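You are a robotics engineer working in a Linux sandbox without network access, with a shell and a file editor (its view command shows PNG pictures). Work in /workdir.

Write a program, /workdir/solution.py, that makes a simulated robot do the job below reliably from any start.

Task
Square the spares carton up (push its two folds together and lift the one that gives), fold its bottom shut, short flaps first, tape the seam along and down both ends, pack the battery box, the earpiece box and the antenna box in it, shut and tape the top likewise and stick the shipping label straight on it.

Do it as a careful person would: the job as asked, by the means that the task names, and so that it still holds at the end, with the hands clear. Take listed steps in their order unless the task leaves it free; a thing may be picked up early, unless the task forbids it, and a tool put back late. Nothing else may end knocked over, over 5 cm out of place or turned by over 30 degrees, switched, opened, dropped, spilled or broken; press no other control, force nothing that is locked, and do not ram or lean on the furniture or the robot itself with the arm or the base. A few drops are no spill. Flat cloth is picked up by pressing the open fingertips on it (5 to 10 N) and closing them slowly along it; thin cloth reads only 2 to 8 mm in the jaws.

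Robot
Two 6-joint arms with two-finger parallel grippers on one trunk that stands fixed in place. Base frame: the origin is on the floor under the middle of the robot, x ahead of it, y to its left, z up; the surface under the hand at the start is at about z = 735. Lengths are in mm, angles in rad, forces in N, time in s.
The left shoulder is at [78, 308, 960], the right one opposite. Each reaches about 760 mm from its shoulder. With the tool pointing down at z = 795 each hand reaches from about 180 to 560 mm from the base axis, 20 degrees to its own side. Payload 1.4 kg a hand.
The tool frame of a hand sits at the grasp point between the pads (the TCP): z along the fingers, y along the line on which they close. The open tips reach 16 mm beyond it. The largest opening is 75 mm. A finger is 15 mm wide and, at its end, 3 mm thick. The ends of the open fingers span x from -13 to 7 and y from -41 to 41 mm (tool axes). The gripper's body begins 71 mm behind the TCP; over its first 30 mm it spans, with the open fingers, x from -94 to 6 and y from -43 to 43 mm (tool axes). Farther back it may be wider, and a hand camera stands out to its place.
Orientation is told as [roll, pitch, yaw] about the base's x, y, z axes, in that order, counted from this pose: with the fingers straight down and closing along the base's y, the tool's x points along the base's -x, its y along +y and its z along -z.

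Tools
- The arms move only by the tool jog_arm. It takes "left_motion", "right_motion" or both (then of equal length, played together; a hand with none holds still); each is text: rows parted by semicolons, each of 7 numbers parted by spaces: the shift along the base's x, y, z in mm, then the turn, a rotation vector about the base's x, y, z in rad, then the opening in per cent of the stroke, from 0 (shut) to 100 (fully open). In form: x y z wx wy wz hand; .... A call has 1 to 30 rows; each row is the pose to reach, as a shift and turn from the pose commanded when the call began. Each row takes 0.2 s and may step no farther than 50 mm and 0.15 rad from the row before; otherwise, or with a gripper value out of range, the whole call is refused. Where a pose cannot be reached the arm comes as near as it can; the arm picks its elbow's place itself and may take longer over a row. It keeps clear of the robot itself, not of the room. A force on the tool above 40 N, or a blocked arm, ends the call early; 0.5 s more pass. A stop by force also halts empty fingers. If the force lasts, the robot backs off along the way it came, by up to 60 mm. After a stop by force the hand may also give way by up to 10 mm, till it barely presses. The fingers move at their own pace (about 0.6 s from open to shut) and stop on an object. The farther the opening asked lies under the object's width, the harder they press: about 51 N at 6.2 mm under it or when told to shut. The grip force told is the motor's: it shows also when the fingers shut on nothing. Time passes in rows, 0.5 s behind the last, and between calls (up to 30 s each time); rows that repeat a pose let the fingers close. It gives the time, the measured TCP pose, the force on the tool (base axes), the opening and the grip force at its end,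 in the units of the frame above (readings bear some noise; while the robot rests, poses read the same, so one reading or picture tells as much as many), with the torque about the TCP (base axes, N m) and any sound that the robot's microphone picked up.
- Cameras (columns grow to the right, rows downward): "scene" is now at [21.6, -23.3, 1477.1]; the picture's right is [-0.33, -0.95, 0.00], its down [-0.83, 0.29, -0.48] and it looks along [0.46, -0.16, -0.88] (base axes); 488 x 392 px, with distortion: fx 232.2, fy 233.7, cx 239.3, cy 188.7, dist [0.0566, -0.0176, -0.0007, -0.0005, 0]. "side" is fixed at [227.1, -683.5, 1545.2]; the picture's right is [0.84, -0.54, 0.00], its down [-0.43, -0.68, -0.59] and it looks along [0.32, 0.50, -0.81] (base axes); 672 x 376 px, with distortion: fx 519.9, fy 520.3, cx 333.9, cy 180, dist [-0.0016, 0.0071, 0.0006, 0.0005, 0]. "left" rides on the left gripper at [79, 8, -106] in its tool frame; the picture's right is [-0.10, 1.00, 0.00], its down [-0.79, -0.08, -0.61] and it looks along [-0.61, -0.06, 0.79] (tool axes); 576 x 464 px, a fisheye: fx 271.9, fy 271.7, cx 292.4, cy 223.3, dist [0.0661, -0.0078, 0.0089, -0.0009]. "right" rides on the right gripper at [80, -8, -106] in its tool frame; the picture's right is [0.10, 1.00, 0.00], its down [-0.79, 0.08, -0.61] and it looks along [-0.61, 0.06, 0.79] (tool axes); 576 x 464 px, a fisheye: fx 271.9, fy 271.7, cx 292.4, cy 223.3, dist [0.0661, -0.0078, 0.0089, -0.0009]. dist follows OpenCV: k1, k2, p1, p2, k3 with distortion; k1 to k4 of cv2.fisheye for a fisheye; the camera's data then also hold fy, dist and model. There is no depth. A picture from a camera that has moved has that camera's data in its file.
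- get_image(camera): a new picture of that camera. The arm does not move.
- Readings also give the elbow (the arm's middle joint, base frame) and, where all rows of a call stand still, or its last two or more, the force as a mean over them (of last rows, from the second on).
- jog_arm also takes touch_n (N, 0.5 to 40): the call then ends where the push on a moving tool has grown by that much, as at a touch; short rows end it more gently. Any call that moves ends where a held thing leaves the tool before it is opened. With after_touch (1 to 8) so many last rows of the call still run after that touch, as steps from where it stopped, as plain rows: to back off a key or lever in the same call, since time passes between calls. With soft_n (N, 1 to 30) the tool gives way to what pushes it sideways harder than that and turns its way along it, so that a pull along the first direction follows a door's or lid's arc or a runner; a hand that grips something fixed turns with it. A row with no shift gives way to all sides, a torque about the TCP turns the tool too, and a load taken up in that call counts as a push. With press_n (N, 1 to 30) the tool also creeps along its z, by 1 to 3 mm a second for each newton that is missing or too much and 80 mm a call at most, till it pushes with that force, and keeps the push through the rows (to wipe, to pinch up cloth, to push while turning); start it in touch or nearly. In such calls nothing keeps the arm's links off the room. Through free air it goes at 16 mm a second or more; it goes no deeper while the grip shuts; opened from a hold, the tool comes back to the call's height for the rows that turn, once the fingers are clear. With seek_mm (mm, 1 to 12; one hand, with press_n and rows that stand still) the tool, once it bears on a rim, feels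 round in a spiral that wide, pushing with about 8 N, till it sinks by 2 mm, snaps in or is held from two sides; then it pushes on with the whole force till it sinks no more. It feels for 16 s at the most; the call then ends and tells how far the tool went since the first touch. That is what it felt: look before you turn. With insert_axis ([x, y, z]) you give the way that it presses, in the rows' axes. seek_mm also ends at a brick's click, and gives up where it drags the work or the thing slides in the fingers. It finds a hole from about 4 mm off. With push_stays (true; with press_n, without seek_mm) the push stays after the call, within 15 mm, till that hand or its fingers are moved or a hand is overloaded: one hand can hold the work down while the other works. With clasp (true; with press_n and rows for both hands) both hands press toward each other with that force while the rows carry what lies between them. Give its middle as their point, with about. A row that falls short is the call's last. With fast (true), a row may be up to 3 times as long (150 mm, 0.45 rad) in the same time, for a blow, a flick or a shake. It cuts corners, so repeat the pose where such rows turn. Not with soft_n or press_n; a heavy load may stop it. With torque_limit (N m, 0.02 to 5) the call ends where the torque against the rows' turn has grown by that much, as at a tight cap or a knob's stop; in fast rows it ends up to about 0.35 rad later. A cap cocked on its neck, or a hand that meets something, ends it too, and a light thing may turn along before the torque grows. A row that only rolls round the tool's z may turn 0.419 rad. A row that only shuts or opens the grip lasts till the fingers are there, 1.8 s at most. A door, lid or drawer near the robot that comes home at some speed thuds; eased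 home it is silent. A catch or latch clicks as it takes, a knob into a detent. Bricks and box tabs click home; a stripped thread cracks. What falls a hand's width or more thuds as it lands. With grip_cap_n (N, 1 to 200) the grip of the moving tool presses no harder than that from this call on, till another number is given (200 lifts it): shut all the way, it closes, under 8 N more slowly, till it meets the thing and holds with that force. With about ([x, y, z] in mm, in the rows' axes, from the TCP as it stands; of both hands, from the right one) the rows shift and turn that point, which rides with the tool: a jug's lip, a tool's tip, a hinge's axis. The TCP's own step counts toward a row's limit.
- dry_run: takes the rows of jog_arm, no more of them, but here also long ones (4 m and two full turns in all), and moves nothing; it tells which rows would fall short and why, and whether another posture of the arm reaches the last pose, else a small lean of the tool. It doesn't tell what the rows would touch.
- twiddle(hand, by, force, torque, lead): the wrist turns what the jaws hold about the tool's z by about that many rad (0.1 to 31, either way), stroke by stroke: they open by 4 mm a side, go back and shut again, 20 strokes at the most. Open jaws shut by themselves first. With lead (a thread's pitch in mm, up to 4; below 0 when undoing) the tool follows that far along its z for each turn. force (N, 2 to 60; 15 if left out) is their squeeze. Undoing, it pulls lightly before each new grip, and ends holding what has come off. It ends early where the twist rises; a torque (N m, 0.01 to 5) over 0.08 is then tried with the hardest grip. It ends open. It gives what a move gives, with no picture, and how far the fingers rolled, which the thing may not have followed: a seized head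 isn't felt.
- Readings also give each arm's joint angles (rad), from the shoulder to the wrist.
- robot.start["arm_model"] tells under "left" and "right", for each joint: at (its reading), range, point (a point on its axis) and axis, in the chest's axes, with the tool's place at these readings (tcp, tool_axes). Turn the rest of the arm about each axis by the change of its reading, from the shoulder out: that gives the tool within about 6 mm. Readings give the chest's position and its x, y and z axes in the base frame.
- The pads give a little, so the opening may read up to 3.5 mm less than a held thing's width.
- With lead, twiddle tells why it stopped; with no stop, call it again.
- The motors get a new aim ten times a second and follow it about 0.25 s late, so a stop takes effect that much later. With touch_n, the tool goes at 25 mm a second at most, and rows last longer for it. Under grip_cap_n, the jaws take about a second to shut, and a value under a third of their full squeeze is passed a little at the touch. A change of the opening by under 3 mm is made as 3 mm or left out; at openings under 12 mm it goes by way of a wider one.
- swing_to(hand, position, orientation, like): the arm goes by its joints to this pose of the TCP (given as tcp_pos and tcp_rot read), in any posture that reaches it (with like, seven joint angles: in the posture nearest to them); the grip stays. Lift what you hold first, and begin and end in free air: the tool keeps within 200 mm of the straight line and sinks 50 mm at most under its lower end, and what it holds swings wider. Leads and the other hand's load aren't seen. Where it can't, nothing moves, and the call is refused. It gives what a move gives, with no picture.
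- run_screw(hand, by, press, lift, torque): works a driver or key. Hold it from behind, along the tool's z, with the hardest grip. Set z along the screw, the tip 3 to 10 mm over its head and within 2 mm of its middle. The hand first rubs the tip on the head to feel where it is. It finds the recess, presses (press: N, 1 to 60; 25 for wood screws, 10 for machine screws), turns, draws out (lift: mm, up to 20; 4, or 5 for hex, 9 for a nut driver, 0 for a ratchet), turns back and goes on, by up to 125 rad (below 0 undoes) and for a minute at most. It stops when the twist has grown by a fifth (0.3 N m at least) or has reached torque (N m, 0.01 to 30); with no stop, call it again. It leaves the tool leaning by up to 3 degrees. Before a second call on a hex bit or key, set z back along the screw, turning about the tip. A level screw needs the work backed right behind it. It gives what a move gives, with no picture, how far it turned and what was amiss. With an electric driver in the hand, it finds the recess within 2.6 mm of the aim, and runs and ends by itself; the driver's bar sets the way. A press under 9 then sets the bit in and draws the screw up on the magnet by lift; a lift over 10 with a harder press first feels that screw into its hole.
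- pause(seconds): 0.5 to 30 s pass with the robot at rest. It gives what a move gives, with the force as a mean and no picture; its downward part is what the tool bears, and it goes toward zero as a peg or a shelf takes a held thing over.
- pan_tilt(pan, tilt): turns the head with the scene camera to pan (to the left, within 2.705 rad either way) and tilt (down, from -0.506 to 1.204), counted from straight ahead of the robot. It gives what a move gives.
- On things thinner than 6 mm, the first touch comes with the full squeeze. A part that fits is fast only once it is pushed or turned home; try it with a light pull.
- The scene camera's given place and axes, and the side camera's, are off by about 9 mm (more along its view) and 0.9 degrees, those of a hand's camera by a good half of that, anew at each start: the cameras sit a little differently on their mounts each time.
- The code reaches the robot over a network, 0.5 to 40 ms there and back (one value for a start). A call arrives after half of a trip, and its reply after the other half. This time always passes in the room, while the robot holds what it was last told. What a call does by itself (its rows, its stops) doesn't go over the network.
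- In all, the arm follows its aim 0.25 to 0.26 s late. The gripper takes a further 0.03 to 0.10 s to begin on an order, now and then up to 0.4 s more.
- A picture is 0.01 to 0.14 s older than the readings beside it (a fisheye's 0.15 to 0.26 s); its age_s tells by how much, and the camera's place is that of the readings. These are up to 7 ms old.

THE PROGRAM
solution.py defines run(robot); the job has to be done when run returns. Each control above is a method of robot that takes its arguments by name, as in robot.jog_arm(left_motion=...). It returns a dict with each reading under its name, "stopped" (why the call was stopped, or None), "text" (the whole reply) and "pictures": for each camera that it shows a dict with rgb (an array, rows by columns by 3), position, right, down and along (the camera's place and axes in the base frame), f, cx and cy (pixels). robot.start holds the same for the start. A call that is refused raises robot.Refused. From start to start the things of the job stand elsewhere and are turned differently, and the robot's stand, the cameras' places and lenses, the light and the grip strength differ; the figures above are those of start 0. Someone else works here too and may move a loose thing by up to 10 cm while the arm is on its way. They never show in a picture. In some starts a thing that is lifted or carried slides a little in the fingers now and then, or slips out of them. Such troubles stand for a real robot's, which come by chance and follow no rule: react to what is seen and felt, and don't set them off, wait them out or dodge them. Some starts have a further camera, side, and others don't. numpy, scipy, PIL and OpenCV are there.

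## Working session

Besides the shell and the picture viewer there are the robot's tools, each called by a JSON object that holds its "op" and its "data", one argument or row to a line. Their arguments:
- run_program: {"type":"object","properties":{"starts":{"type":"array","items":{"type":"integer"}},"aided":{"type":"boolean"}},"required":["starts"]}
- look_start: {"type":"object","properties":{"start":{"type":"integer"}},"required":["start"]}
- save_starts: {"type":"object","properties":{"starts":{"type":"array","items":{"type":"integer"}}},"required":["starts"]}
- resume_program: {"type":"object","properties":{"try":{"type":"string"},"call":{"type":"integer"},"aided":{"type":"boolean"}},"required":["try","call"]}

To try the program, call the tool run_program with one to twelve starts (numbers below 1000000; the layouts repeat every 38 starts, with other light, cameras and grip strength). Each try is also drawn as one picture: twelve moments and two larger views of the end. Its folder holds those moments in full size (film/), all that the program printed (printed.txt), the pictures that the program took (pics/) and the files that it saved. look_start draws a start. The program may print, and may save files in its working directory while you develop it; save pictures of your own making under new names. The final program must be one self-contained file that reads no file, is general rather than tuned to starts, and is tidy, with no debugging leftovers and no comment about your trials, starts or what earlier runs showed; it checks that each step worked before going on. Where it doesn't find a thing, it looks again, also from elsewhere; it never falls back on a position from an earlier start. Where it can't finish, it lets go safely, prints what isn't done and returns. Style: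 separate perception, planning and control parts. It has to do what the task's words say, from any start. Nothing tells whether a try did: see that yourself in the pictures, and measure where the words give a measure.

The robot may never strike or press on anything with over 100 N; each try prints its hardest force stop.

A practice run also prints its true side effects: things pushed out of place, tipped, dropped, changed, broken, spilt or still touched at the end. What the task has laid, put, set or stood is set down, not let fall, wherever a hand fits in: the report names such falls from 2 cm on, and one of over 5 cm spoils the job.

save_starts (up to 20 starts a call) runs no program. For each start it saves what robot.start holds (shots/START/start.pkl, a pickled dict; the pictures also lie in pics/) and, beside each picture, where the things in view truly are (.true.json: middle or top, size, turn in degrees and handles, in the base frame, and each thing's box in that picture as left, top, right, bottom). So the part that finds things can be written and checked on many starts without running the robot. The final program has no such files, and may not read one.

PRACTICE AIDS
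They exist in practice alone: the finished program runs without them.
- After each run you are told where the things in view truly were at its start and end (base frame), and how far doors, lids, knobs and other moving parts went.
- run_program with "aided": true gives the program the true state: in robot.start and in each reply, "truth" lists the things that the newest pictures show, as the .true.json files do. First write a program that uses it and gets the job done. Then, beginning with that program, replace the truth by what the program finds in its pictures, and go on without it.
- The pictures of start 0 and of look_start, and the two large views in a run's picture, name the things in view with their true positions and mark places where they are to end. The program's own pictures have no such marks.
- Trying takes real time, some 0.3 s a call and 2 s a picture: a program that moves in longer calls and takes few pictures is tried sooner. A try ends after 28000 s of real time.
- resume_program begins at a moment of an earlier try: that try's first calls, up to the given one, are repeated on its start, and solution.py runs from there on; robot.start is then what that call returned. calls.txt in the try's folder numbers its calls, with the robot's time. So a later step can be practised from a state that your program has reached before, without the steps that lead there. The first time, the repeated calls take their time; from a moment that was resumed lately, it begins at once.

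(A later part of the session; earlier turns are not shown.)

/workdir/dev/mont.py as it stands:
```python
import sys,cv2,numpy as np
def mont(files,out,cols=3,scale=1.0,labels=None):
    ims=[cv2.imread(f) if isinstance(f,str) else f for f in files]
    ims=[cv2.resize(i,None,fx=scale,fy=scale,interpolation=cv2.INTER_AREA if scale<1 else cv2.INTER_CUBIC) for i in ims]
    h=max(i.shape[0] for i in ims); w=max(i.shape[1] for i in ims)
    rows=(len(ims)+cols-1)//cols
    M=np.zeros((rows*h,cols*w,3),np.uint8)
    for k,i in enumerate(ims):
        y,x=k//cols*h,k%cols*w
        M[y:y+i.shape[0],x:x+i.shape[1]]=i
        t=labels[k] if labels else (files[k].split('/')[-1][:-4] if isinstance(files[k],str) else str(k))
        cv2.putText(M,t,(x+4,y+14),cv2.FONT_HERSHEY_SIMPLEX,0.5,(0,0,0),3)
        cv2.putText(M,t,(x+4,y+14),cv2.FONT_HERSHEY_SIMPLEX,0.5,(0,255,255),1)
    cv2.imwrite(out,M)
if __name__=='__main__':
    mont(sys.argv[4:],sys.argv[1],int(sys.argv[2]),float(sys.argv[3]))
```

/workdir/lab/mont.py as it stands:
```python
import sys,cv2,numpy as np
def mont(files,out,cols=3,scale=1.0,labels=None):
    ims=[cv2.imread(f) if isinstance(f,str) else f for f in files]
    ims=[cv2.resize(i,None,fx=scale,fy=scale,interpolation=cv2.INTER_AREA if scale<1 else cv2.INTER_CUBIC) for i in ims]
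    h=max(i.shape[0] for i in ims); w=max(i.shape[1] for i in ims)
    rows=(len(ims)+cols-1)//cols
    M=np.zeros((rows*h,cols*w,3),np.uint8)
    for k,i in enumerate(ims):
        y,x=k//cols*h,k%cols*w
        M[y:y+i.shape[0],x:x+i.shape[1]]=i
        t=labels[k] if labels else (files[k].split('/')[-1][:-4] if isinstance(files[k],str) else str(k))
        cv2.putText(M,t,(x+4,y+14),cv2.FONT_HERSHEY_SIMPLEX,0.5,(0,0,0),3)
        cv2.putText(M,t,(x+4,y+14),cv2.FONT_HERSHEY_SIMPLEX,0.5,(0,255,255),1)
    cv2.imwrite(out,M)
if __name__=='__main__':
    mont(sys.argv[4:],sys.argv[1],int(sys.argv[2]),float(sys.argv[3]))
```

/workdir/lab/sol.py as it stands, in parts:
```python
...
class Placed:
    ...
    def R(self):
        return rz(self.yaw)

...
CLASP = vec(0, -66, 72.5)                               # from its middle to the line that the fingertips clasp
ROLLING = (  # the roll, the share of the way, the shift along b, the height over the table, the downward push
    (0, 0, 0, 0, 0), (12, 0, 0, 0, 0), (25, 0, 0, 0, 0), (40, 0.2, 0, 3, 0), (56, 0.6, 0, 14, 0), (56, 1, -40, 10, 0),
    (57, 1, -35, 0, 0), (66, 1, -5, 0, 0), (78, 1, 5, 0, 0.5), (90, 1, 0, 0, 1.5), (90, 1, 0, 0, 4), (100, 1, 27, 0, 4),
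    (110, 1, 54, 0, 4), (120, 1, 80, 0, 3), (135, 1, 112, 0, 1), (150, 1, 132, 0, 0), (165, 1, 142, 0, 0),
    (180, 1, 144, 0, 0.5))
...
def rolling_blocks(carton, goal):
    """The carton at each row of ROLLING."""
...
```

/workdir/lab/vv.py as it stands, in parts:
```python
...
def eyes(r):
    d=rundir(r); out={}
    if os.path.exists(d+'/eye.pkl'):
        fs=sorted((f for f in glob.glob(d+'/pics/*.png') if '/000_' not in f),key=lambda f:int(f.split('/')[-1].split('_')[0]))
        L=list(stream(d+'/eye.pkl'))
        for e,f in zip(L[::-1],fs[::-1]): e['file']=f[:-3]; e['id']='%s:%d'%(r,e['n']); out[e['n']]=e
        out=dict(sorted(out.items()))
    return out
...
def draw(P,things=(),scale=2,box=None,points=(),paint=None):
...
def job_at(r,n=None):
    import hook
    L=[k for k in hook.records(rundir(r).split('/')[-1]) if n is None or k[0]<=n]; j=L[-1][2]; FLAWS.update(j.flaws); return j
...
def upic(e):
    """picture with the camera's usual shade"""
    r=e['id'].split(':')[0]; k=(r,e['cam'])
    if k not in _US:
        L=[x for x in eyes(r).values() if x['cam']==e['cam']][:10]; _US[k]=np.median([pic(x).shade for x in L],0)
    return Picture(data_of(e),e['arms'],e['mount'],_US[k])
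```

```bash
cd /workdir && cat lab/lg.sh; cat lab/vv.py | head -80; W=170 lab/lg.sh 104/37 240 300
```

```text
#!/bin/bash
# lg.sh RUN[/START] [from] [to] : log without pictures
r=${1%%/*}; s='*'; [[ $1 == */* ]] && s=${1##*/}
awk -v a=${2:-0} -v b=${3:-99999} '/^#[0-9]/{n=substr($1,2)+0} n>=a&&n<=b' /workdir/runs/$(printf %03d $((10#$r)))_start$s/log.txt | grep -v " pic \|see_boxes  \|^#[0-9]* t[0-9]* see_[a-z<_]*  [LR]" | sed 's/  */ /g; s/\[ /[/g; s/ w0.0//g; s/<[a-z_]* / /' | cut -c1-${W:-150}
"""viewing runs"""
import sys,glob,json,pickle,os,io
sys.path.insert(0,'/workdir/lab')
import sol as S
from sol import *
from tru import *
from mont import mont
np.set_printoptions(precision=1,suppress=True,linewidth=200)
def rundir(r):
    a,*b=str(r).split('/'); return glob.glob('/workdir/runs/%03d_start%s'%(int(a),b[0] if b else '*'))[0]
def stream(f):
    f=open(f,'rb')
    while True:
        try: yield pickle.load(f)
        except EOFError: return
def eyes(r):
    d=rundir(r); out={}
    if os.path.exists(d+'/eye.pkl'):
        fs=sorted((f for f in glob.glob(d+'/pics/*.png') if '/000_' not in f),key=lambda f:int(f.split('/')[-1].split('_')[0]))
        L=list(stream(d+'/eye.pkl'))
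        for e,f in zip(L[::-1],fs[::-1]): e['file']=f[:-3]; e['id']='%s:%d'%(r,e['n']); out[e['n']]=e
        out=dict(sorted(out.items()))
    return out
def data_of(e):
    f=e['file']; j=dict(e.get('data') or json.load(open(f+'json'))); FLAWS.update(e.get('flaws',{})); j['rgb']=cv2.imread(f+'png')[...,::-1].copy(); return j
def pic(e,mount='own'): return Picture(data_of(e),e['arms'],e['mount'] if isinstance(mount,str) else mount)
def tr(e,name): return true_thing(S,e['truth'],name)
def draw(P,things=(),scale=2,box=None,points=(),paint=None):
    im=P.rgb.astype(np.uint8)[...,::-1] if paint is None else np.dstack([(255*np.clip(paint,0,1)).astype(np.uint8)]*3)
    im=cv2.resize(im,None,fx=scale,fy=scale,interpolation=cv2.INTER_CUBIC)
    dot=lambda p,c,r=4:cv2.circle(im,tuple((((p+.5)*scale-.5)*4).round().astype(int).tolist()),r,c,-1,cv2.LINE_AA,2)
    for t in things:
        if t is None or isinstance(t,str): continue
        F=t.faces(); (f,c,s),ac,ol=P.edges(F,7.); px=P.camera.project(F[f,c]*(1-s)+F[f,(c+1)%4]*s)
        for p,o in zip(px,ol): dot(p,(0,255,0) if o else (255,255,0))
    for p in points: dot(P.camera.project(np.array(p)),(255,0,255),6)
    if box is not None:
        if len(box)==2:
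            c=P.camera.project(np.array(box[0])); r=box[1]; box=(c[0]-r,c[1]-r,c[0]+r,c[1]+r)
        x0,y0,x1,y1=[int(max(v,0)*scale) for v in box]; im=im[y0:y1,x0:x1]
    return im
def shot(i,cam='scene'):
    st=pickle.load(open(f'/workdir/shots/{i}/start.pkl','rb')); return st['pictures'][cam],st
if __name__=='__main__':
    E=eyes(sys.argv[1]); ns=[int(x) for x in sys.argv[4:]]
    mont([draw(pic(E[n]),[t for k,t in E[n]['things'].items()],float(sys.argv[3])) for n in ns],'/tmp/v.png',int(sys.argv[2]),1,['%d %s'%(n,E[n]['who']) for n in ns])
def arms_of(st):
    A=Arms.__new__(Arms); A.state=st; A.loads=dict.fromkeys(HANDS,Load()); return A.balls(HANDS,13)
def shot_truth(i,cam='scene'): return {t['name']:t for t in json.load(open(glob.glob(f'/workdir/shots/{i}/pics/*{cam}.true.json')[0]))['things']}
def job_at(r,n=None):
    import hook
    L=[k for k in hook.records(rundir(r).split('/')[-1]) if n is None or k[0]<=n]; j=L[-1][2]; FLAWS.update(j.flaws); return j
def all_eyes(first=0):
    for d in sorted(glob.glob('/workdir/runs/*/eye.pkl')):
        r=d.split('/')[-2]
        if int(r[:3])>=first: yield from eyes('%d/%s'%(int(r[:3]),r.split('start')[1])).values()
_US={}
def upic(e):
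    """picture with the camera's usual shade"""
    r=e['id'].split(':')[0]; k=(r,e['cam'])
    if k not in _US:
        L=[x for x in eyes(r).values() if x['cam']==e['cam']][:10]; _US[k]=np.median([pic(x).shade for x in L],0)
    return Picture(data_of(e),e['arms'],e['mount'],_US[k])
 TAPED (-115.5, 0, 4) 1.0
 TAPED (-123.5, 0, -6) 1.0
#241 t484 is_taped R[609 -356 870] F[2 -3 -2] w74.8 | 482 -158 -47.0 B sk-1.0 LRFB 91 91 90 90
 TAPED (123.5, 0, -6) 1.0
== 6 turn the carton over @242 t484 cpu41 real557
 SEE carton 487 -157 -46.5 B sk-1.1 LRFB 90 90 90 90 | true 481 -157 -47.0 B sk-1.0 LRFB ? 91 90 ?
 TAPED (-100, 0, 4) 1.0
#246 t491 drag L[453 -53 958] F[-5 3 -1] | 482 -158 -47.0 B sk-1.0 LRFB 91 91 90 90
#247 t494 drag R[491 -241 975] F[-3 0 -1] 
#249 t495 drag L[456 -55 933] F[1 -1 1] R[492 -242 944] F[1 0 1] 
#250 t496 drag L[456 -52 928] F[-2 2 3] R[491 -242 940] F[4 0 7] 
#251 t497 drag L[452 -42 928] F[3 -3 5] R[479 -232 940] F[2 -2 6] | 474 -150 -49.0 B sk-1.0 LRFB 91 91 90 90
#252 t498 drag L[448 -33 928] F[3 -2 5] R[469 -223 940] F[4 -2 6] | 467 -141 -51.0 B sk-1.0 LRFB 91 91 90 90
#253 t499 drag L[444 -24 928] F[2 -4 5] R[459 -216 940] F[5 -2 6] | 460 -134 -53.0 B sk-1.0 LRFB 91 91 90 90
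#254 t500 drag L[441 -14 928] F[1 -2 5] R[448 -206 940] F[3 -2 5] | 452 -124 -56.0 B sk-1.0 LRFB 91 91 90 90
#255 t501 drag L[441 -16 958] F[0 0 -1] R[451 -206 970] F[-3 -1 -3] 
== 6 turn the carton over @255 t501 cpu42 real570
 SEE carton 457 -123 -55.0 B sk-1.1 LRFB 90 90 90 90 | true 452 -124 -56.0 B sk-1.0 LRFB ? 91 90 ?
 TAPED (-100, 0, 4) 1.0
#260 t510 roll L[310 -28 906] F[0 2 1] | 452 -124 -56.0 B sk-1.0 LRFB 91 91 90 90
#261 t512 roll R[485 -296 911] F[-7 4 -1] 
#262 t514 roll L[327 -49 906] F[-5 8 1] R[468 -272 911] F[8 -9 1] | 455 -126 -55.0 B sk-1.0 LRFB 91 91 90 90
#263 t516 roll L[328 -48 927] F[-6 8 1] R[468 -272 937] F[2 -5 -2] | 451 -128 -55.0 B sk-1.0 LRFB 91 91 90 90
#264 t516 roll L[328 -48 948] F[-5 7 -2] R[468 -272 957] F[7 -8 0] | 443 -133 -55.0 B sk-1.0 LRFB ? ? 90 ?
#265 t517 roll L[318 -41 961] F[-2 5 -2] R[453 -270 974] F[6 -8 0] | 418 -138 -56.0 B sk-1.0 LRFB ? ? 90 ?
#266 t519 roll L[298 -32 970] F[-3 5 1] R[422 -266 979] F[8 -10 -1] | 390 -134 -59.0 B sk-1.0 LRFB ? ? 90 ?
#267 t520 roll L[247 -43 971] F[0 3 3] R[364 -282 979] F[7 -9 0] | 344 -144 -60.0 B sk-1.0 LRFB ? ? 90 ?
#268 t521 roll L[247 -42 963] F[-5 8 1] R[364 -280 970] F[4 -8 0] | 344 -142 -60.0 B sk-1.0 LRFB ? ? 90 ?
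#269 t522 roll L[268 -27 954] F[-6 10 3] R[388 -263 966] F[1 -7 4] | 362 -128 -59.0 B sk-1.0 LRFB ? ? 90 ?
#270 t523 roll L[279 -30 939] F[-5 7 2] R[408 -261 946] F[5 -8 4] | 374 -130 -58.0 B sk-1.0 LRFB ? ? 90 ?
#271 t524 roll L[275 -32 903] F[-4 5 4] R[405 -264 916] F[5 -8 5] | 372 -132 -58.0 B sk-1.0 LRFB ? ? 90 ?
#272 t525 roll L[271 -31 899] F[-5 7 1] R[398 -265 905] F[3 -9 5] | 366 -134 -59.0 B sk-1.0 LRFB ? ? 90 ?
#273 t526 roll L[293 -12 890] F[-5 6 1] R[417 -247 904] F[4 -8 3] | 385 -116 -59.0 B sk-1.0 LRFB ? ? 90 ?
#274 t528 roll L[317 3 887] F[-6 8 1] R[441 -233 899] F[1 -6 3] | 410 -101 -60.0 B sk-1.0 LRFB ? ? 90 ?
#275 t529 roll L[337 20 872] F[-4 7 0] R[452 -220 878] F[0 -6 -2] | 414 -91 -64.0 B sk-1.0 LRFB ? ? ? ?
#276 t530 roll L[364 34 858] F[-5 8 0] R[483 -204 867] F[2 -8 0] | 444 -76 -63.0 B sk-1.0 LRFB ? ? ? ?
#277 t531 roll L[386 36 844] F[-3 8 5] R[509 -198 855] F[0 -9 4] | 470 -71 -61.0 B sk-1.0 LRFB ? ? ? ?
#278 t533 roll L[398 37 813] F[-1 7 0] R[524 -195 820] F[-1 -7 4] | 478 -72 -61.0 B sk-1.0 LRFB ? ? ? ?
#279 t534 roll L[401 38 771] F[-8 10 5] R[529 -193 779] F[2 -8 2] | 479 -72 -62.0 B sk-1.0 LRFB ? ? ? ?
#280 t535 roll L[394 47 760] F[0 -1 0] R[523 -195 768] F[-1 -1 0] | 475 -67 -62.0 B sk-1.0 LRFB ? ? ? ?
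#281 t536 roll L[376 73 785] F[2 0 -1] R[519 -230 784] F[-3 2 0] | 474 -66 -62.0 B sk-1.0 LRFB ? ? ? ?
== 6 turn the carton over @281 t536 cpu43 real609
 SEE carton 433 -83 -61.6 B sk-0.1 LRFB 90 90 90 90 | true 398 -106 -62.0 B sk-1.0 LRFB ? ? ? ?
 TAPED (-100, 0, 4) 0.0
#286 t545 drag L[429 19 952] F[-4 5 -2] | 474 -66 -62.0 B sk-1.0 LRFB ? ? ? ?
#287 t548 drag R[420 -168 962] F[2 1 2] | 398 -106 -62.0 B sk-1.0 LRFB ? ? ? ?
#289 t549 drag L[428 19 925] F[0 1 0] R[420 -167 933] F[0 0 1] 
#290 t550 drag L[427 21 921] F[4 -3 7] R[418 -169 925] F[0 0 3] 
#291 t552 drag L[390 -6 925] F[4 0 7] R[365 -197 920] F[2 1 2] | 511 -57 -65.0 B sk-1.0 LRFB ? ? ? ?
#292 t554 drag L[352 -30 925] F[2 2 6] R[323 -222 920] F[6 0 3] | 473 -84 -66.0 B sk-1.0 LRFB ? ? ? ?
#293 t555 drag L[310 -51 927] F[2 2 5] R[282 -246 921] F[2 1 1] | 430 -102 -64.0 B sk-1.0 LRFB ? ? ? ?
#294 t557 drag L[277 -68 927] F[2 4 4] R[237 -270 923] F[1 0 0] | 407 -110 -61.0 B sk-1.0 LRFB ? ? ? ?
#295 t558 drag L[272 -70 952] F[2 -5 0] R[264 -264 962] F[0 0 -3] | 267 -187 -61.0 B sk-1.0 LRFB ? ? ? ?
== 6 turn the carton over @295 t558 cpu43 real626
 SEE carton 304 -160 -61.8 B sk-0.2 LRFB 90 90 90 90 | true 267 -187 -61.0 B sk-1.0 LRFB ? ? ? ?
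 TAPED (-100, 0, 4) 0.0
#300 t568 drag L[302 -49 954] F[2 0 2] | 344 -146 -61.0 B sk-1.0 LRFB ? ? ? ?
```

```bash
cd /workdir && export OMP_NUM_THREADS=1 PYTHONPATH=$PYTHONPATH:lab:tmp; python3 -c "
from vv import *
E=eyes('104/37'); print([ (n,e['cam']) for n,e in E.items() if 255<n<330])
ns=[n for n in E if 281<n<330][:4]
mont([draw(upic(E[n]),[],1.5) for n in ns],'/tmp/v.png',2,1,[str(n) for n in ns])
"; grep -n "def find_roll" -A22 src/perception.py; W=170 lab/lg.sh 104/24 285 318
```

```text
[(258, 'scene'), (259, 'scene'), (284, 'scene'), (285, 'scene'), (288, 'scene'), (298, 'scene'), (299, 'scene'), (302, 'scene'), (312, 'scene'), (313, 'scene'), (316, 'scene'), (326, 'scene'), (327, 'scene')]
486:def find_roll(picture, carton):
487-    """How far the carton is rolled over. Its outline stays the same, but its top is taped, then plain, then hollow."""
488-    if taped_share(picture, carton, (-100, 0, 4), (100, 0, 4)) > 0.7:
489-        return 0
490-    light = picture.sample(picture.light, carton.world(grid(range(-105, 106, 7), range(-70, 71, 7), [0]).T))
491-    return 180 if np.ptp(np.percentile(light, (5, 95))) > 0.3 else 90
492-
493-
494-def is_inside(picture, carton, name):
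495-    """Whether the carton's floor shows enough of a box's colour."""
496-    points = carton.world(grid(range(-110, 111, 4), range(-80, 81, 4), [TABLE + 35 - carton.rim]).T)
497-    return 16 * picture.sample(picture.paint(name, 1.0), points).sum() > 0.1 * np.prod(BOX_SIZES[name][:2])
498-
499-
500-def find_likeliest(picture, guesses, turn, table):
501-    """The carton in that one of several states which the picture bears out best."""
502-    brown = picture.paint('brown')
503-    for reach, turn in ((120, turn), (260, 2 * turn)):
504-        found = [find_carton(picture, guess, reach, turn, table, doubts) for guess, doubts in guesses]
505-        if any(found):
506-            return max(filter(None, found), key=lambda carton: picture.likeness(carton, brown, True))
507-    return None
508-
--
510:def find_roller(picture, roller, axes):
511-    """The roller of a gun with these axes, by the edges of the tape that runs down to it and round it."""
512-    across = axes[:, 2]
513-    below = unit(np.cross(roller - picture.camera.position, across))
514-    side, height = grid((-1, 1), range(0, 60, 3))[:, :, None]
515-    rim = np.r_[(vec(-11.5, -6.5, 0) + 24 * side * EZ + height * vec(-0.49, 0.87, 0)) @ axes.T,
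516-                13.5 * below + np.arange(-21, 22, 2)[:, None] * across]
517-    outward = np.r_[side * across, [below] * 22]
518-    places = roller + grid(range(-45, 46), range(-14, 15, 2)).T @ [across, below]
519-    deep, inner, outer = (places[:, None] + rim + by * outward for by in (-8, -2.5, 2.5))
520-    colour = picture.sample(picture.rgb, inner)
521-    step, blur = (np.sqrt(ramp(norm(picture.sample(picture.rgb, points) - colour) / (colour.mean(-1) + 30), 0, 1))
522-                  for points in (outer, deep))
523-    weights = 0.3 + 0.7 * picture.sample(picture.paint('tape'), deep)
524-    scores = ((step - blur * np.abs(outward @ across)) * weights).mean(1)
525-    return places[scores.argmax()] if scores.max() > 0.2 else None
#285 t534 drag L[438 -69 932] F[1 -3 6] R[451 -259 946] F[4 -1 4] | 456 -178 -54.0 B sk-0.4 LRFB 90 90 90 90
#286 t535 drag L[441 -71 964] F[-4 2 -3] R[455 -258 978] F[-1 0 -1] | 456 -178 -55.0 B sk-0.4 LRFB 90 90 90 90
== 6 turn the carton over @286 t535 cpu54 real639
 SEE carton 458 -179 -53.8 B sk-1.1 LRFB 90 90 90 90 | true 456 -178 -55.0 B sk-0.4 LRFB ? 90 90 90
 TAPED (-100, 0, 4) 1.0
#291 t544 roll L[309 -91 912] F[0 2 1] | 456 -178 -55.0 B sk-0.4 LRFB 90 90 90 90
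#292 t546 roll R[487 -358 911] F[-5 3 -2] 
#293 t548 roll L[327 -114 914] F[-6 7 0] R[470 -336 909] F[6 -9 -1] | 458 -182 -54.0 B sk-0.4 LRFB 90 90 90 90
#294 t549 roll L[328 -114 937] F[-8 11 -1] R[471 -336 934] F[5 -6 -2] | 455 -186 -54.0 B sk-0.4 LRFB 90 90 90 ?
#295 t550 roll L[328 -114 958] F[-7 10 -2] R[471 -336 957] F[6 -7 -3] | 448 -191 -53.0 B sk-0.4 LRFB ? ? 90 ?
#296 t551 roll L[321 -98 975] F[-4 4 0] R[460 -324 973] F[7 -10 -1] | 426 -188 -54.0 B sk-0.4 LRFB ? ? 90 ?
#297 t552 roll L[306 -66 983] F[-8 10 -2] R[436 -297 976] F[6 -8 -1] | 382 -172 -56.0 B sk-0.4 LRFB ? 90 ? ?
#298 t554 roll L[261 -51 980] F[-2 6 2] R[379 -291 972] F[5 -9 -1] | 334 -160 -60.0 B sk-0.4 LRFB ? 90 ? ?
#299 t554 roll L[266 -50 974] F[-3 6 2] R[382 -290 964] F[2 -6 -1] 
#300 t556 roll L[286 -33 957] F[-2 4 2] R[409 -269 957] F[2 -8 -1] | 352 -148 -59.0 B sk-0.4 LRFB ? ? ? ?
#301 t557 roll L[294 -27 933] F[-4 9 1] R[416 -263 933] F[4 -8 1] | 346 -149 -59.0 B sk-0.4 LRFB ? ? ? ?
#302 t558 roll L[295 -24 900] F[-3 8 2] R[412 -263 906] F[7 -9 1] | 335 -154 -61.0 B sk-0.4 LRFB ? ? ? ?
#303 t558 roll L[295 -23 896] F[-3 7 4] R[410 -263 902] F[1 -4 2] | 334 -154 -61.0 B sk-0.4 LRFB ? ? ? ?
#304 t560 roll L[312 -13 897] F[-8 9 -1] R[430 -251 902] F[0 -6 4] | 346 -148 -61.0 B sk-0.4 LRFB ? ? ? ?
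#305 t561 roll L[337 1 894] F[-5 8 -1] R[456 -235 901] F[0 -5 3] | 362 -138 -61.0 B sk-0.4 LRFB ? ? ? ?
#306 t562 roll L[358 14 885] F[-6 8 2] R[478 -221 893] F[2 -6 2] | 377 -130 -60.0 B sk-0.4 LRFB ? ? 1 ?
#307 t563 roll L[383 29 866] F[-1 7 1] R[507 -202 877] F[2 -6 1] | 397 -118 -59.0 B sk-0.4 LRFB ? ? ? 1
#308 t564 roll L[401 37 842] F[-3 7 3] R[525 -193 849] F[1 -6 1] | 411 -112 -59.0 B sk-0.4 LRFB ? ? ? 1
#309 t566 roll L[416 41 811] F[-4 7 4] R[532 -192 807] F[2 -7 0] | 423 -108 -62.0 U sk-0.4 LRFB 2 ? ? 1
#310 t567 roll L[418 43 769] F[-2 7 0] R[533 -190 774] F[-3 -7 4] | 427 -102 -63.0 U sk-0.4 LRFB 2 0 ? 1
#311 t568 roll L[410 46 765] F[2 1 -1] R[538 -195 767] F[-6 1 1] | 426 -102 -63.0 U sk-0.4 LRFB 1 0 ? 1
#312 t569 roll L[390 70 792] F[1 -1 -3] R[534 -231 781] F[-1 2 0] 
== 6 turn the carton over @312 t569 cpu55 real675
 SEE carton 428 -102 -62.0 B sk-0.7 LRFB 90 90 90 90 | true 426 -100 -63.0 U sk-0.4 LRFB 1 0 1 ?
 TAPED (-100, 0, 4) 0.025
== 7 pack the boxes @316 t574 cpu55 real679
 SEE carton 428 -102 -62.0 U sk-0.6 LRFB 1 1 1 1 | true 426 -100 -63.0 U sk-0.4 LRFB 1 0 1 ?
 SEE battery box 430 165 70.7 | true 429 165 -108.0
```

View /tmp/v.png

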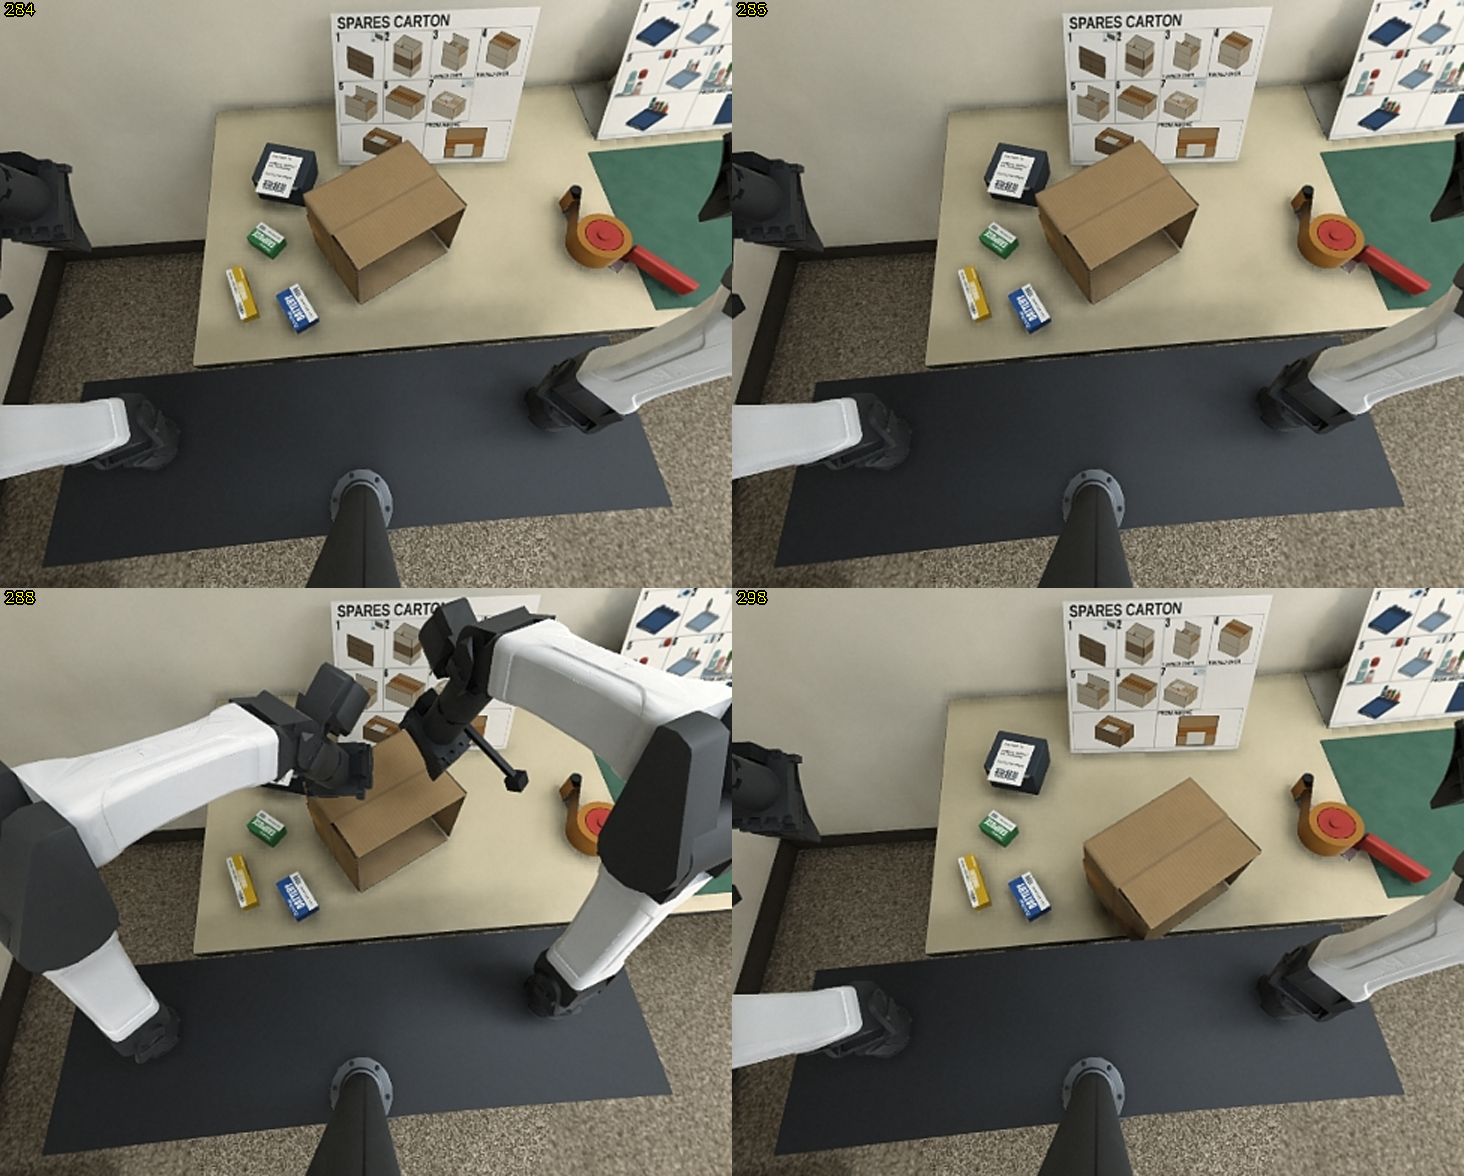

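```bash
cd /workdir && export OMP_NUM_THREADS=1 PYTHONPATH=$PYTHONPATH:lab:tmp; W=170 lab/lg.sh 104/37 295 340; python3 -c "
from vv import *
j=job_at('104/37',300); L=j.layout; print(L.rolling,L.packing,j.table)
for b,r in zip(rolling_blocks(L.rolling,L.packing),ROLLING): print(r,b.middle, b.middle+b.R@CLASP)
"
```

```text
#295 t558 drag L[272 -70 952] F[2 -5 0] R[264 -264 962] F[0 0 -3] | 267 -187 -61.0 B sk-1.0 LRFB ? ? ? ?
== 6 turn the carton over @295 t558 cpu43 real626
 SEE carton 304 -160 -61.8 B sk-0.2 LRFB 90 90 90 90 | true 267 -187 -61.0 B sk-1.0 LRFB ? ? ? ?
 TAPED (-100, 0, 4) 0.0
#300 t568 drag L[302 -49 954] F[2 0 2] | 344 -146 -61.0 B sk-1.0 LRFB ? ? ? ?
#301 t570 drag R[289 -246 965] F[3 -2 2] | 267 -187 -61.0 B sk-1.0 LRFB ? ? ? ?
#303 t571 drag L[304 -50 924] F[-4 2 0] R[288 -248 936] F[0 0 2] 
#304 t572 drag L[303 -50 921] F[1 0 5] R[283 -250 928] F[-1 0 2] 
#305 t573 drag L[291 -56 925] F[-2 4 5] R[270 -257 924] F[2 1 0] | 407 -110 -61.0 B sk-1.0 LRFB ? ? ? ?
#306 t574 drag L[290 -59 925] F[4 2 6] R[262 -261 924] F[0 2 0] | 406 -114 -62.0 B sk-1.0 LRFB ? ? ? ?
#307 t575 drag L[286 -65 924] F[4 0 5] R[253 -266 924] F[1 0 1] | 405 -123 -64.0 B sk-1.0 LRFB ? ? ? ?
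#308 t575 drag L[280 -69 924] F[2 2 6] R[246 -270 923] F[2 1 0] | 404 -127 -65.0 B sk-1.0 LRFB ? ? ? ?
#309 t577 drag L[272 -68 949] F[2 -2 0] R[260 -266 962] F[0 0 0] | 261 -196 -65.0 B sk-1.0 LRFB ? ? ? ?
== 6 turn the carton over @309 t577 cpu45 real642
 SEE carton 299 -170 -67.0 B sk-0.2 LRFB 90 90 90 90 | true 261 -196 -65.0 B sk-1.0 LRFB ? ? ? ?
 TAPED (-100, 0, 4) 0.0
#314 t586 drag L[307 -62 954] F[4 -4 2] | 340 -160 -65.0 B sk-1.0 LRFB ? ? ? ?
#315 t588 drag R[278 -258 966] F[0 -1 1] | 261 -196 -65.0 B sk-1.0 LRFB ? ? ? ?
#317 t590 drag L[306 -62 925] F[1 0 1] R[276 -257 936] F[1 0 0] 
#318 t591 drag L[307 -60 922] F[-1 0 5] R[270 -260 928] F[1 -1 3] 
#319 t592 drag L[295 -65 925] F[3 -1 6] R[261 -264 924] F[-1 1 0] | 407 -126 -65.0 B sk-1.0 LRFB ? ? ? ?
#320 t593 drag L[292 -66 925] F[4 1 6] R[258 -267 923] F[4 1 1] | 406 -129 -66.0 B sk-1.0 LRFB ? ? ? ?
#321 t594 drag L[288 -67 924] F[6 -2 6] R[252 -269 924] F[4 0 1] | 405 -130 -66.0 B sk-1.0 LRFB ? ? ? ?
#322 t594 drag L[281 -69 924] F[5 -1 6] R[247 -271 923] F[2 0 0] | 404 -131 -66.0 B sk-1.0 LRFB ? ? ? ?
#323 t596 drag L[271 -70 948] F[1 0 -2] R[261 -266 963] F[0 0 -1] | 259 -196 -66.0 B sk-1.0 LRFB ? ? ? ?
== 6 turn the carton over @323 t596 cpu47 real662
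 SEE carton 298 -172 -67.9 B sk-0.2 LRFB 90 90 90 90 | true 259 -196 -66.0 B sk-1.0 LRFB ? ? ? ?
 TAPED (-100, 0, 4) 0.0
#328 t605 drag L[308 -62 952] F[-5 4 -2] | 338 -162 -66.0 B sk-1.0 LRFB ? ? ? ?
#329 t607 drag R[273 -259 967] F[2 -1 2] | 259 -196 -66.0 B sk-1.0 LRFB ? ? ? ?
#331 t608 drag L[308 -65 925] F[2 0 0] R[272 -259 936] F[-1 0 2] 
#332 t610 drag L[308 -63 922] F[-1 1 4] R[269 -261 928] F[1 -1 3] 
#333 t610 drag L[295 -67 925] F[5 -3 5] R[258 -266 924] F[4 1 3] | 406 -131 -66.0 B sk-1.0 LRFB ? ? ? ?
#334 t611 drag L[294 -68 925] F[6 -1 5] R[255 -268 924] F[2 1 1] | 405 -131 -66.0 B sk-1.0 LRFB ? ? ? ?
#335 t612 drag L[288 -69 924] F[4 0 5] R[252 -269 924] F[2 0 1] | 405 -132 -67.0 B sk-1.0 LRFB ? ? ? ?
#336 t613 drag L[280 -70 924] F[6 -2 6] R[249 -271 923] F[2 0 2] | 405 -133 -67.0 B sk-1.0 LRFB ? ? ? ?
#337 t614 drag L[272 -69 949] F[1 -1 0] R[260 -267 963] F[0 0 -2] | 418 -127 -67.0 B sk-1.0 LRFB ? ? ? ?
== 6 turn the carton over @337 t614 cpu49 real677
 SEE carton 297 -172 -67.6 B sk-0.3 LRFB 90 90 90 90 | true 258 -195 -67.0 B sk-1.0 LRFB ? ? ? ?
Carton(x=460, y=np.float64(-120.0), yaw=-56, rim=920.0, skew=0.0, left=90, right=90, front=90, back=90) Carton(x=410, y=-100, yaw=-60, rim=836.0, skew=0.0, left=0.0, right=0.0, front=0.0, back=0.0) Table(x=204.1541449268068, y=319.47484284177494, yaw=0.049344060655052785)
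(0, 0, 0, 0, 0) [ 460.  -120.   827.5] [ 405.3 -156.9  900. ]
(12, 0, 0, 0, 0) [ 446.3 -129.2  843.9] [ 405.3 -156.9  928.5]
(25, 0, 0, 0, 0) [ 429.5 -140.6  856.2] [ 405.3 -156.9  949.8]
(40, 0.2, 0, 3, 0) [ 394.8 -151.9  865.7] [ 391.5 -154.   963.7]
(56, 0.6, 0, 14, 0) [ 344.2 -160.4  874.1] [ 363.9 -148.3  969.4]
(56, 1, -40, 10, 0) [ 281.7 -174.1  870.1] [ 301.7 -162.5  965.4]
(57, 1, -35, 0, 0) [ 284.5 -172.4  859.6] [ 306.1 -160.   954.4]
(66, 1, -5, 0, 0) [ 297.9 -164.7  853.5] [ 332.1 -145.   943.3]
(78, 1, 5, 0, 0.5) [ 291.2 -168.6  840.8] [ 340.7 -140.   920.4]
(90, 1, 0, 0, 1.5) [ 273.6 -178.8  823.5] [ 336.4 -142.5  889.5]
(90, 1, 0, 0, 4) [ 273.6 -178.8  823.5] [ 336.4 -142.5  889.5]
(100, 1, 27, 0, 4) [ 288.  -170.4  838.2] [ 359.8 -129.   890.6]
(110, 1, 54, 0, 4) [ 304.6 -160.9  849.8] [ 383.2 -115.5  887. ]
(120, 1, 80, 0, 3) [ 322.7 -150.4  857.9] [ 405.7 -102.5  878.8]
(135, 1, 112, 0, 1) [ 348.6 -135.5  863. ] [433.4 -86.5 858.4]
(150, 1, 132, 0, 0) [ 369.8 -123.2  859.4] [450.7 -76.5 829.6]
(165, 1, 142, 0, 0) [ 387.9 -112.8  847.3] [459.4 -71.5 794.3]
(180, 1, 144, 0, 0.5) [ 403.9 -103.5  827.5] [461.1 -70.5 755. ]
```

```bash
cd /workdir && cat src/control.py src/eyes.py
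```

```text
from planning import *

# ======================================================================================================================
# Control
# ======================================================================================================================

STIFFNESS = 1000 * vec(80, 80, 80, 10, 10, 10)          # of the joints, in N mm for one rad
MOST_BEND = 0.4                                         # a joint that lags by more counts as blocked
RESTS = {'left': (vec(330, 380, 1000), vec(200, 560, 1000)), 'right': (vec(300, -540, 1000), vec(130, -640, 1000))}


class Load:
    """In tool axes: the point that a hand pushes with, and the balance point, weight and balls of what it holds."""

    def __init__(self, point=ZERO, balance=ZERO, weight=0.0, balls=None):
        self.point, self.balance, self.weight, self.balls = point, balance, weight, balls

    def wrench(self, R, push):
        lift = self.weight * EZ
        return np.r_[push + lift, np.cross(R @ self.point, push) + np.cross(R @ self.balance, lift)]


class Arms:
    """Moves the arms. Their joints are springs, so a hand exerts a force by being sent beyond where it is to be."""

    def __init__(self, robot):
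        self.robot, self.state = robot, robot.start
        self.things, self.sounds, self.unsure = {}, '', set(HANDS)
        self.sent, self.aims, self.loads = {}, {}, dict.fromkeys(HANDS, Load())
        for hand in HANDS:
            self.accept(hand, min(100.0, self.width(hand) / STROKE))

    def accept(self, hand, grip):
        """Takes the place where a hand is for the place where it was sent."""
        self.sent[hand], self.aims[hand] = self.reading(hand), Aim(*self.pose(hand), grip, ZERO)

    def reading(self, hand):
        turn = Rotation.from_euler('xyz', self.state[hand + '_tcp_rot']).as_matrix()
        return vec(*self.state[hand + '_tcp_pos']), turn @ DOWN

    def pose(self, hand):
        return tool_pose(hand, self.joints(hand))

    def point(self, hand, in_tool=TIP * EZ):
        p, R = self.pose(hand)
        return p + R @ in_tool

    def joints(self, hand):
        return true_joints(hand, *self.reading(hand))

    def width(self, hand):
        return self.state[hand + '_width']

    def force(self, hand):
        """What the hand exerts, by how far its joints are bent."""
        joints, R, load = self.joints(hand), self.pose(hand)[1], self.loads[hand]
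        levers = jacobian(hand, joints).T
        torques = STIFFNESS * (true_joints(hand, *self.sent[hand]) - joints) - levers @ load.wrench(R, ZERO)
        levers = levers[:, :3] + np.cross(levers[:, 3:], R @ load.point)
        trust = vec(1, 1, 1, 6, 6, 6)
        return np.linalg.lstsq(levers * trust[:, None], torques * trust, rcond=None)[0]

    def tool(self, hand, grip=None):
        return tool_balls(self.width(hand) / STROKE if grip is None else grip, self.loads[hand].balls)

    def balls(self, hands, extra):
        covers = [arm_balls(hand, self.joints(hand), self.tool(hand)) for hand in hands]
        middles, radii = (np.concatenate(part) for part in zip(*covers))
        return Balls(middles, radii + extra * np.where(radii > 30, 1.5, 1))

    def obstacles(self, *without):
        return [block for name, thing in self.things.items() if name not in without for block in thing.blocks()]

    def around(self, hand, *without):
        """What a hand that works alone has to keep clear of."""
        return self.obstacles(*without) + [self.balls([OTHER[hand]], 15)]

    def command(self, hand, aim):
        """The pose to send for an aim."""
        joints, margin = solve(hand, aim.p, aim.R)
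        if margin < -0.12:
            raise Failed(f'the {hand} hand cannot reach {aim.p.round()}')
        bends = jacobian(hand, joints).T @ self.loads[hand].wrench(aim.R, aim.push) / STIFFNESS
        joints = joints + bends / max(1, np.abs(bends).max() / MOST_BEND)
        motors = np.clip(joints - FLAWS[hand].angles, LOWEST + vec(0, 0, 0.25, 0, 0, 0) + 0.01, HIGHEST - 0.01)
        p, R = tool_pose(hand, motors)
        return p - FLAWS[hand].shift, R

    def call(self, control, **arguments):
        try:
            self.state = getattr(self.robot, control)(**arguments)
        except self.robot.Refused as refusal:
            raise Failed(f'{control} was refused: {refusal}') from refusal
        self.sounds += f" {self.state.get('heard', '')}"

    def pause(self, seconds):
        self.call('pause', seconds=seconds)

    def play(self, aims, **options):
        """Plays lists of aims of equal length, one list for a hand."""
        rows = [{hand: (self.command(hand, aim), aim) for hand, aim in zip(aims, now)} for now in zip(*aims.values())]
        while rows:
            rows = list(self.bridged(rows))
            rows = rows[self.send(rows[:30], options):]

    def bridged(self, rows):
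        """The rows, with more between them where a step would be too long."""
        last = self.sent
        for row in rows:
            parts = 1 + int(max(max(norm(p - last[hand][0]) / 48, norm(rotvec(R @ last[hand][1].T)) / 0.145)
                                for hand, ((p, R), _) in row.items()))
            for part in range(1, parts + 1):
                yield {hand: (between(last[hand], pose, part / parts), aim) for hand, (pose, aim) in row.items()}
            last = {hand: pose for hand, (pose, _) in row.items()}

    def send(self, rows, options):
        """Plays rows and tells how many are done with. A hold that is lost on the way is for the caller to check.

        After a stop, a hand counts as sent to where it was; so does an idle hand that sags then.
        """
        def text(hand, pose, aim):
            p, R = self.sent[hand]
            return ' '.join(f'{number:.4f}' for number in (*pose[0] - p, *rotvec(pose[1] @ R.T), aim.grip))

        motions = {hand + '_motion': '; '.join(text(hand, *row[hand]) for row in rows) for hand in rows[0]}
        idle = {hand: self.reading(hand) for hand in HANDS if hand not in rows[0]}
        self.call('jog_arm', **motions, **options)
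        short = next((f'{key}: {value}' for key, value in self.state.items() if 'out of reach' in key), None)
        trouble = self.state['stopped'] or short
        if not trouble:
            for hand, (pose, aim) in rows[-1].items():
                self.sent[hand], self.aims[hand] = pose, aim
            return len(rows)
        number = re.search(r'row (\d+)', trouble)
        done = int(number[1]) if number else 1
        for hand, (_, aim) in rows[done - 1].items():
            self.accept(hand, aim.grip)
        self.sent.update({hand: was for hand, was in idle.items() if norm(self.reading(hand)[0] - was[0]) > 4})
        self.unsure.update(HANDS)
        if 'left the tool' in trouble:
            return max(done - 1, 1)
        lack = re.search(r'short by ([\d.]+) mm and ([\d.]+) rad', trouble)
        if lack and float(lack[1]) < 8 and float(lack[2]) < 0.12:
            return done
        raise Failed(f'a move ended early: {trouble}')

    def go(self, step=25.0, turn=0.1, rise=4.0, cap=None, **hands):
        """Straight moves through aims, for one hand or both in step. step, turn, rise: mm, rad and N for a row."""
        ways = {hand: [way] if isinstance(way, Aim) else list(way) for hand, way in hands.items()}
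        rows = {hand: [self.aims[hand]] for hand in ways}
        for i in range(max(map(len, ways.values()))):
            legs = {hand: (rows[hand][-1], way[:i + 1][-1].after(rows[hand][-1])) for hand, way in ways.items()}
            count = 1 + int(0.999 * max(max(norm(b.p - a.p) / step, norm(rotvec(b.R @ a.R.T)) / turn,
                                            norm(b.push - a.push) / rise) for a, b in legs.values()))
            for hand, (a, b) in legs.items():
                rows[hand] += [Aim(*between((a.p, a.R), (b.p, b.R), share), b.grip, a.push + (b.push - a.push) * share)
                               for share in np.arange(1, count + 1) / count]
        self.play({hand: aims[1:] for hand, aims in rows.items()}, **({'grip_cap_n': cap} if cap else {}))

    def jaws(self, hand, *grips, cap=None):
        self.go(cap=cap, **{hand: [Aim(grip=grip) for grip in grips]})

    def travel(self, hand, goal, step=45.0, turn=0.14):
        """Takes a hand through free air to an aim, round what stands in the way."""
        last = self.aims[hand]
        goal = replace(goal.after(last), push=ZERO)
        self.command(hand, goal)
        way = route(hand, solve(hand, last.p, last.R)[0], solve(hand, goal.p, goal.R)[0],
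                    self.tool(hand, max(last.grip, goal.grip)), self.around(hand))
        if way is None:
            raise Failed(f'the {hand} arm has no free way to {goal.p.round()}')
        fine = np.vstack([np.linspace(a, b, 60) for a, b in zip(way, way[1:])])
        p, R = tool_pose(hand, fine)
        lengths = np.maximum(norm(np.diff(p, axis=0)) / step, norm(np.diff(R.reshape(-1, 9), axis=0)) / 1.414 / turn)
        passed = np.r_[0, np.cumsum(lengths)]
        marks = np.linspace(0, passed[-1], int(passed[-1]) + 2)[1:]
        joints = np.column_stack([np.interp(marks, passed, angles) for angles in fine.T])
        self.play({hand: [Aim(*tool_pose(hand, row), goal.grip, ZERO) for row in joints]})

    def rest(self, hands=HANDS, wide=False):
        """Takes the hands out of the head camera's view, the one with more room first."""
        def room_of(hand):
            return clearance(hand, self.joints(hand), self.tool(hand), self.obstacles())

        for hand in sorted(hands, key=room_of, reverse=True):
            goal = Aim(RESTS[hand][wide], attitude(20, 0))
            if norm(self.aims[hand].p - goal.p) > 1:
                self.travel(hand, goal)
            if hand in self.unsure:
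                p, R = self.command(hand, self.aims[hand])
                self.call('swing_to', hand=hand, position=p.tolist(), like=list(self.state[hand + '_joint angles']),
                          orientation=Rotation.from_matrix(R @ DOWN).as_euler('xyz').tolist())
                self.sent[hand] = p, R
                self.unsure.remove(hand)

    def at_rest(self, hand):
        return min(norm(self.aims[hand].p - rest) for rest in RESTS[hand]) < 10

    def relax(self):
        """Ends the push of both hands, where they have got to."""
        busy = {hand: Aim(*self.pose(hand), push=ZERO) for hand in HANDS if not self.at_rest(hand)}
        if busy:
            self.go(**busy)

    def release(self, hand):
        """Opens a hand where it is, unless it is shut on nothing."""
        if self.width(hand) > 1:
            aim = replace(self.aims[hand], grip=np.clip(self.width(hand) / STROKE + 15, 60, 100))
            self.send([{hand: (self.sent[hand], aim)}] * 3, {'grip_cap_n': 200})

    def draw_back(self, hand):
        """Draws a hand back and up as far as it can reach."""
        self.loads[hand] = Load()
        for choices in (((45, 10), (30, 0)), ((15, 60), (15, 30))):
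            aim = self.aims[hand]
            goals = [aim.p - back * aim.R[:, 2] + up * EZ for back, up in choices]
            goals = [p for p in goals if ease(hand, p[None, None], aim.R[None, None], self.tool(hand), [])[0] > 0]
            if goals:
                self.go(step=15, **{hand: Aim(goals[0])})
from perception import *
from control import *

# ======================================================================================================================
# Looking
# ======================================================================================================================

GAZES = ((-0.08, 1.15), (-0.4, 1.05), (0.25, 1.1))      # the head's pan and tilt, in rad


class Eyes:
    """Takes pictures and looks for things in them, from other poses if need be."""

    def __init__(self, robot, arms):
        self.robot, self.arms, self.gaze = robot, arms, None
        self.mounts, self.shades, self.doubted = {}, {}, {}

    def picture(self, gaze=GAZES[0]):
        if gaze != self.gaze:
            self.arms.call('pan_tilt', pan=gaze[0], tilt=gaze[1])
            self.gaze = gaze
        data = self.robot.get_image(camera='scene')['pictures']['scene']
        return self.develop('scene', data, self.arms.balls(HANDS, 13))

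    def hand_picture(self, hand):
        p, R = self.arms.pose(hand)
        data = carried(self.robot.get_image(camera=hand)['pictures'][hand], self.arms.reading(hand), (p, R))
        fingers = self.arms.tool(hand)[len(HAND_BALLS):]
        return self.develop(hand, data, Balls(p + fingers[:, :3] @ R.T, fingers[:, 3]))

    def develop(self, camera, data, arms):
        """A camera's first pictures tell the table's shade, for later ones that show little of the table."""
        shades = self.shades.setdefault(camera, [])
        picture = Picture(data, arms, self.mounts.get(camera), np.median(shades[:10], 0) if len(shades) > 2 else None)
        shades.append(picture.shade)
        return picture

    def search(self, finder, hands=HANDS):
        """What the finder makes of a picture, with these hands out of the way; None if no view shows it."""
        for wide in (False, True)[:1 + bool(hands)]:
            self.arms.rest(hands, wide)
            for gaze in GAZES:
                found = finder(self.picture(gaze))
                if found is not None:
                    return found
        return None

    def look_at(self, hand, point, outward, distance, aside=0.4):
        """A picture that a hand takes of a point of a surface."""
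        way = looking_way(hand, point, outward, self.arms.around(hand), distance, aside)
        self.arms.travel(hand, workable(way, 'take a look').aim(0, 100))
        return self.hand_picture(hand)

    def find(self, name, finder):
        return self.note(name, self.search(finder))

    def note(self, name, thing):
        """Notes where a thing was found, for the arms to keep clear of it."""
        if thing is None:
            raise Failed(f'the {name} was not found')
        self.arms.things[name] = thing
        return thing

    def calibrate_head(self):
        self.arms.rest()
        mounts = [mount for mount in (find_mount(self.picture(gaze)) for gaze in GAZES[::-1]) if mount]
        if mounts:
            shifts, turns = zip(*mounts)
            self.mounts['scene'] = np.mean(shifts, 0), Rotation.from_matrix(turns).mean().as_matrix()

    def calibrate_arm(self, hand, see_flat):
        """Measures how an arm differs from its readings, by views of the flat carton from its hand."""
        arms, flat, views = self.arms, see_flat(), []
        for aim in viewing_aims(hand, flat, arms.around(hand)):
            with suppress(Failed):
                arms.travel(hand, aim)
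                views.append((self.hand_picture(hand), arms.reading(hand)))
        if not see_flat().near(flat, 5, 1.5):
            raise Failed('the carton was moved')
        found = fit_arm(hand, views, flat) if views else None
        if found is None:
            raise Failed(f'the {hand} arm could not be measured')
        FLAWS[hand], self.mounts[hand] = found
        arms.aims[hand] = Aim(*arms.pose(hand)).after(arms.aims[hand])

    def confirm(self, name, hand=None):
        """With a hand about to take it: makes sure that nobody has moved a thing, unless a new look has shown that."""
        thing, doubted = self.arms.things[name], self.doubted.pop(name, None)
        if doubted and doubted.near(thing, 15, 10):
            return
        if has_moved(self.hand_picture(hand) if hand else self.picture(), thing, self.arms.things['table']):
            self.doubted[name] = thing
            raise Failed(f'the {name} is not where it was')
```

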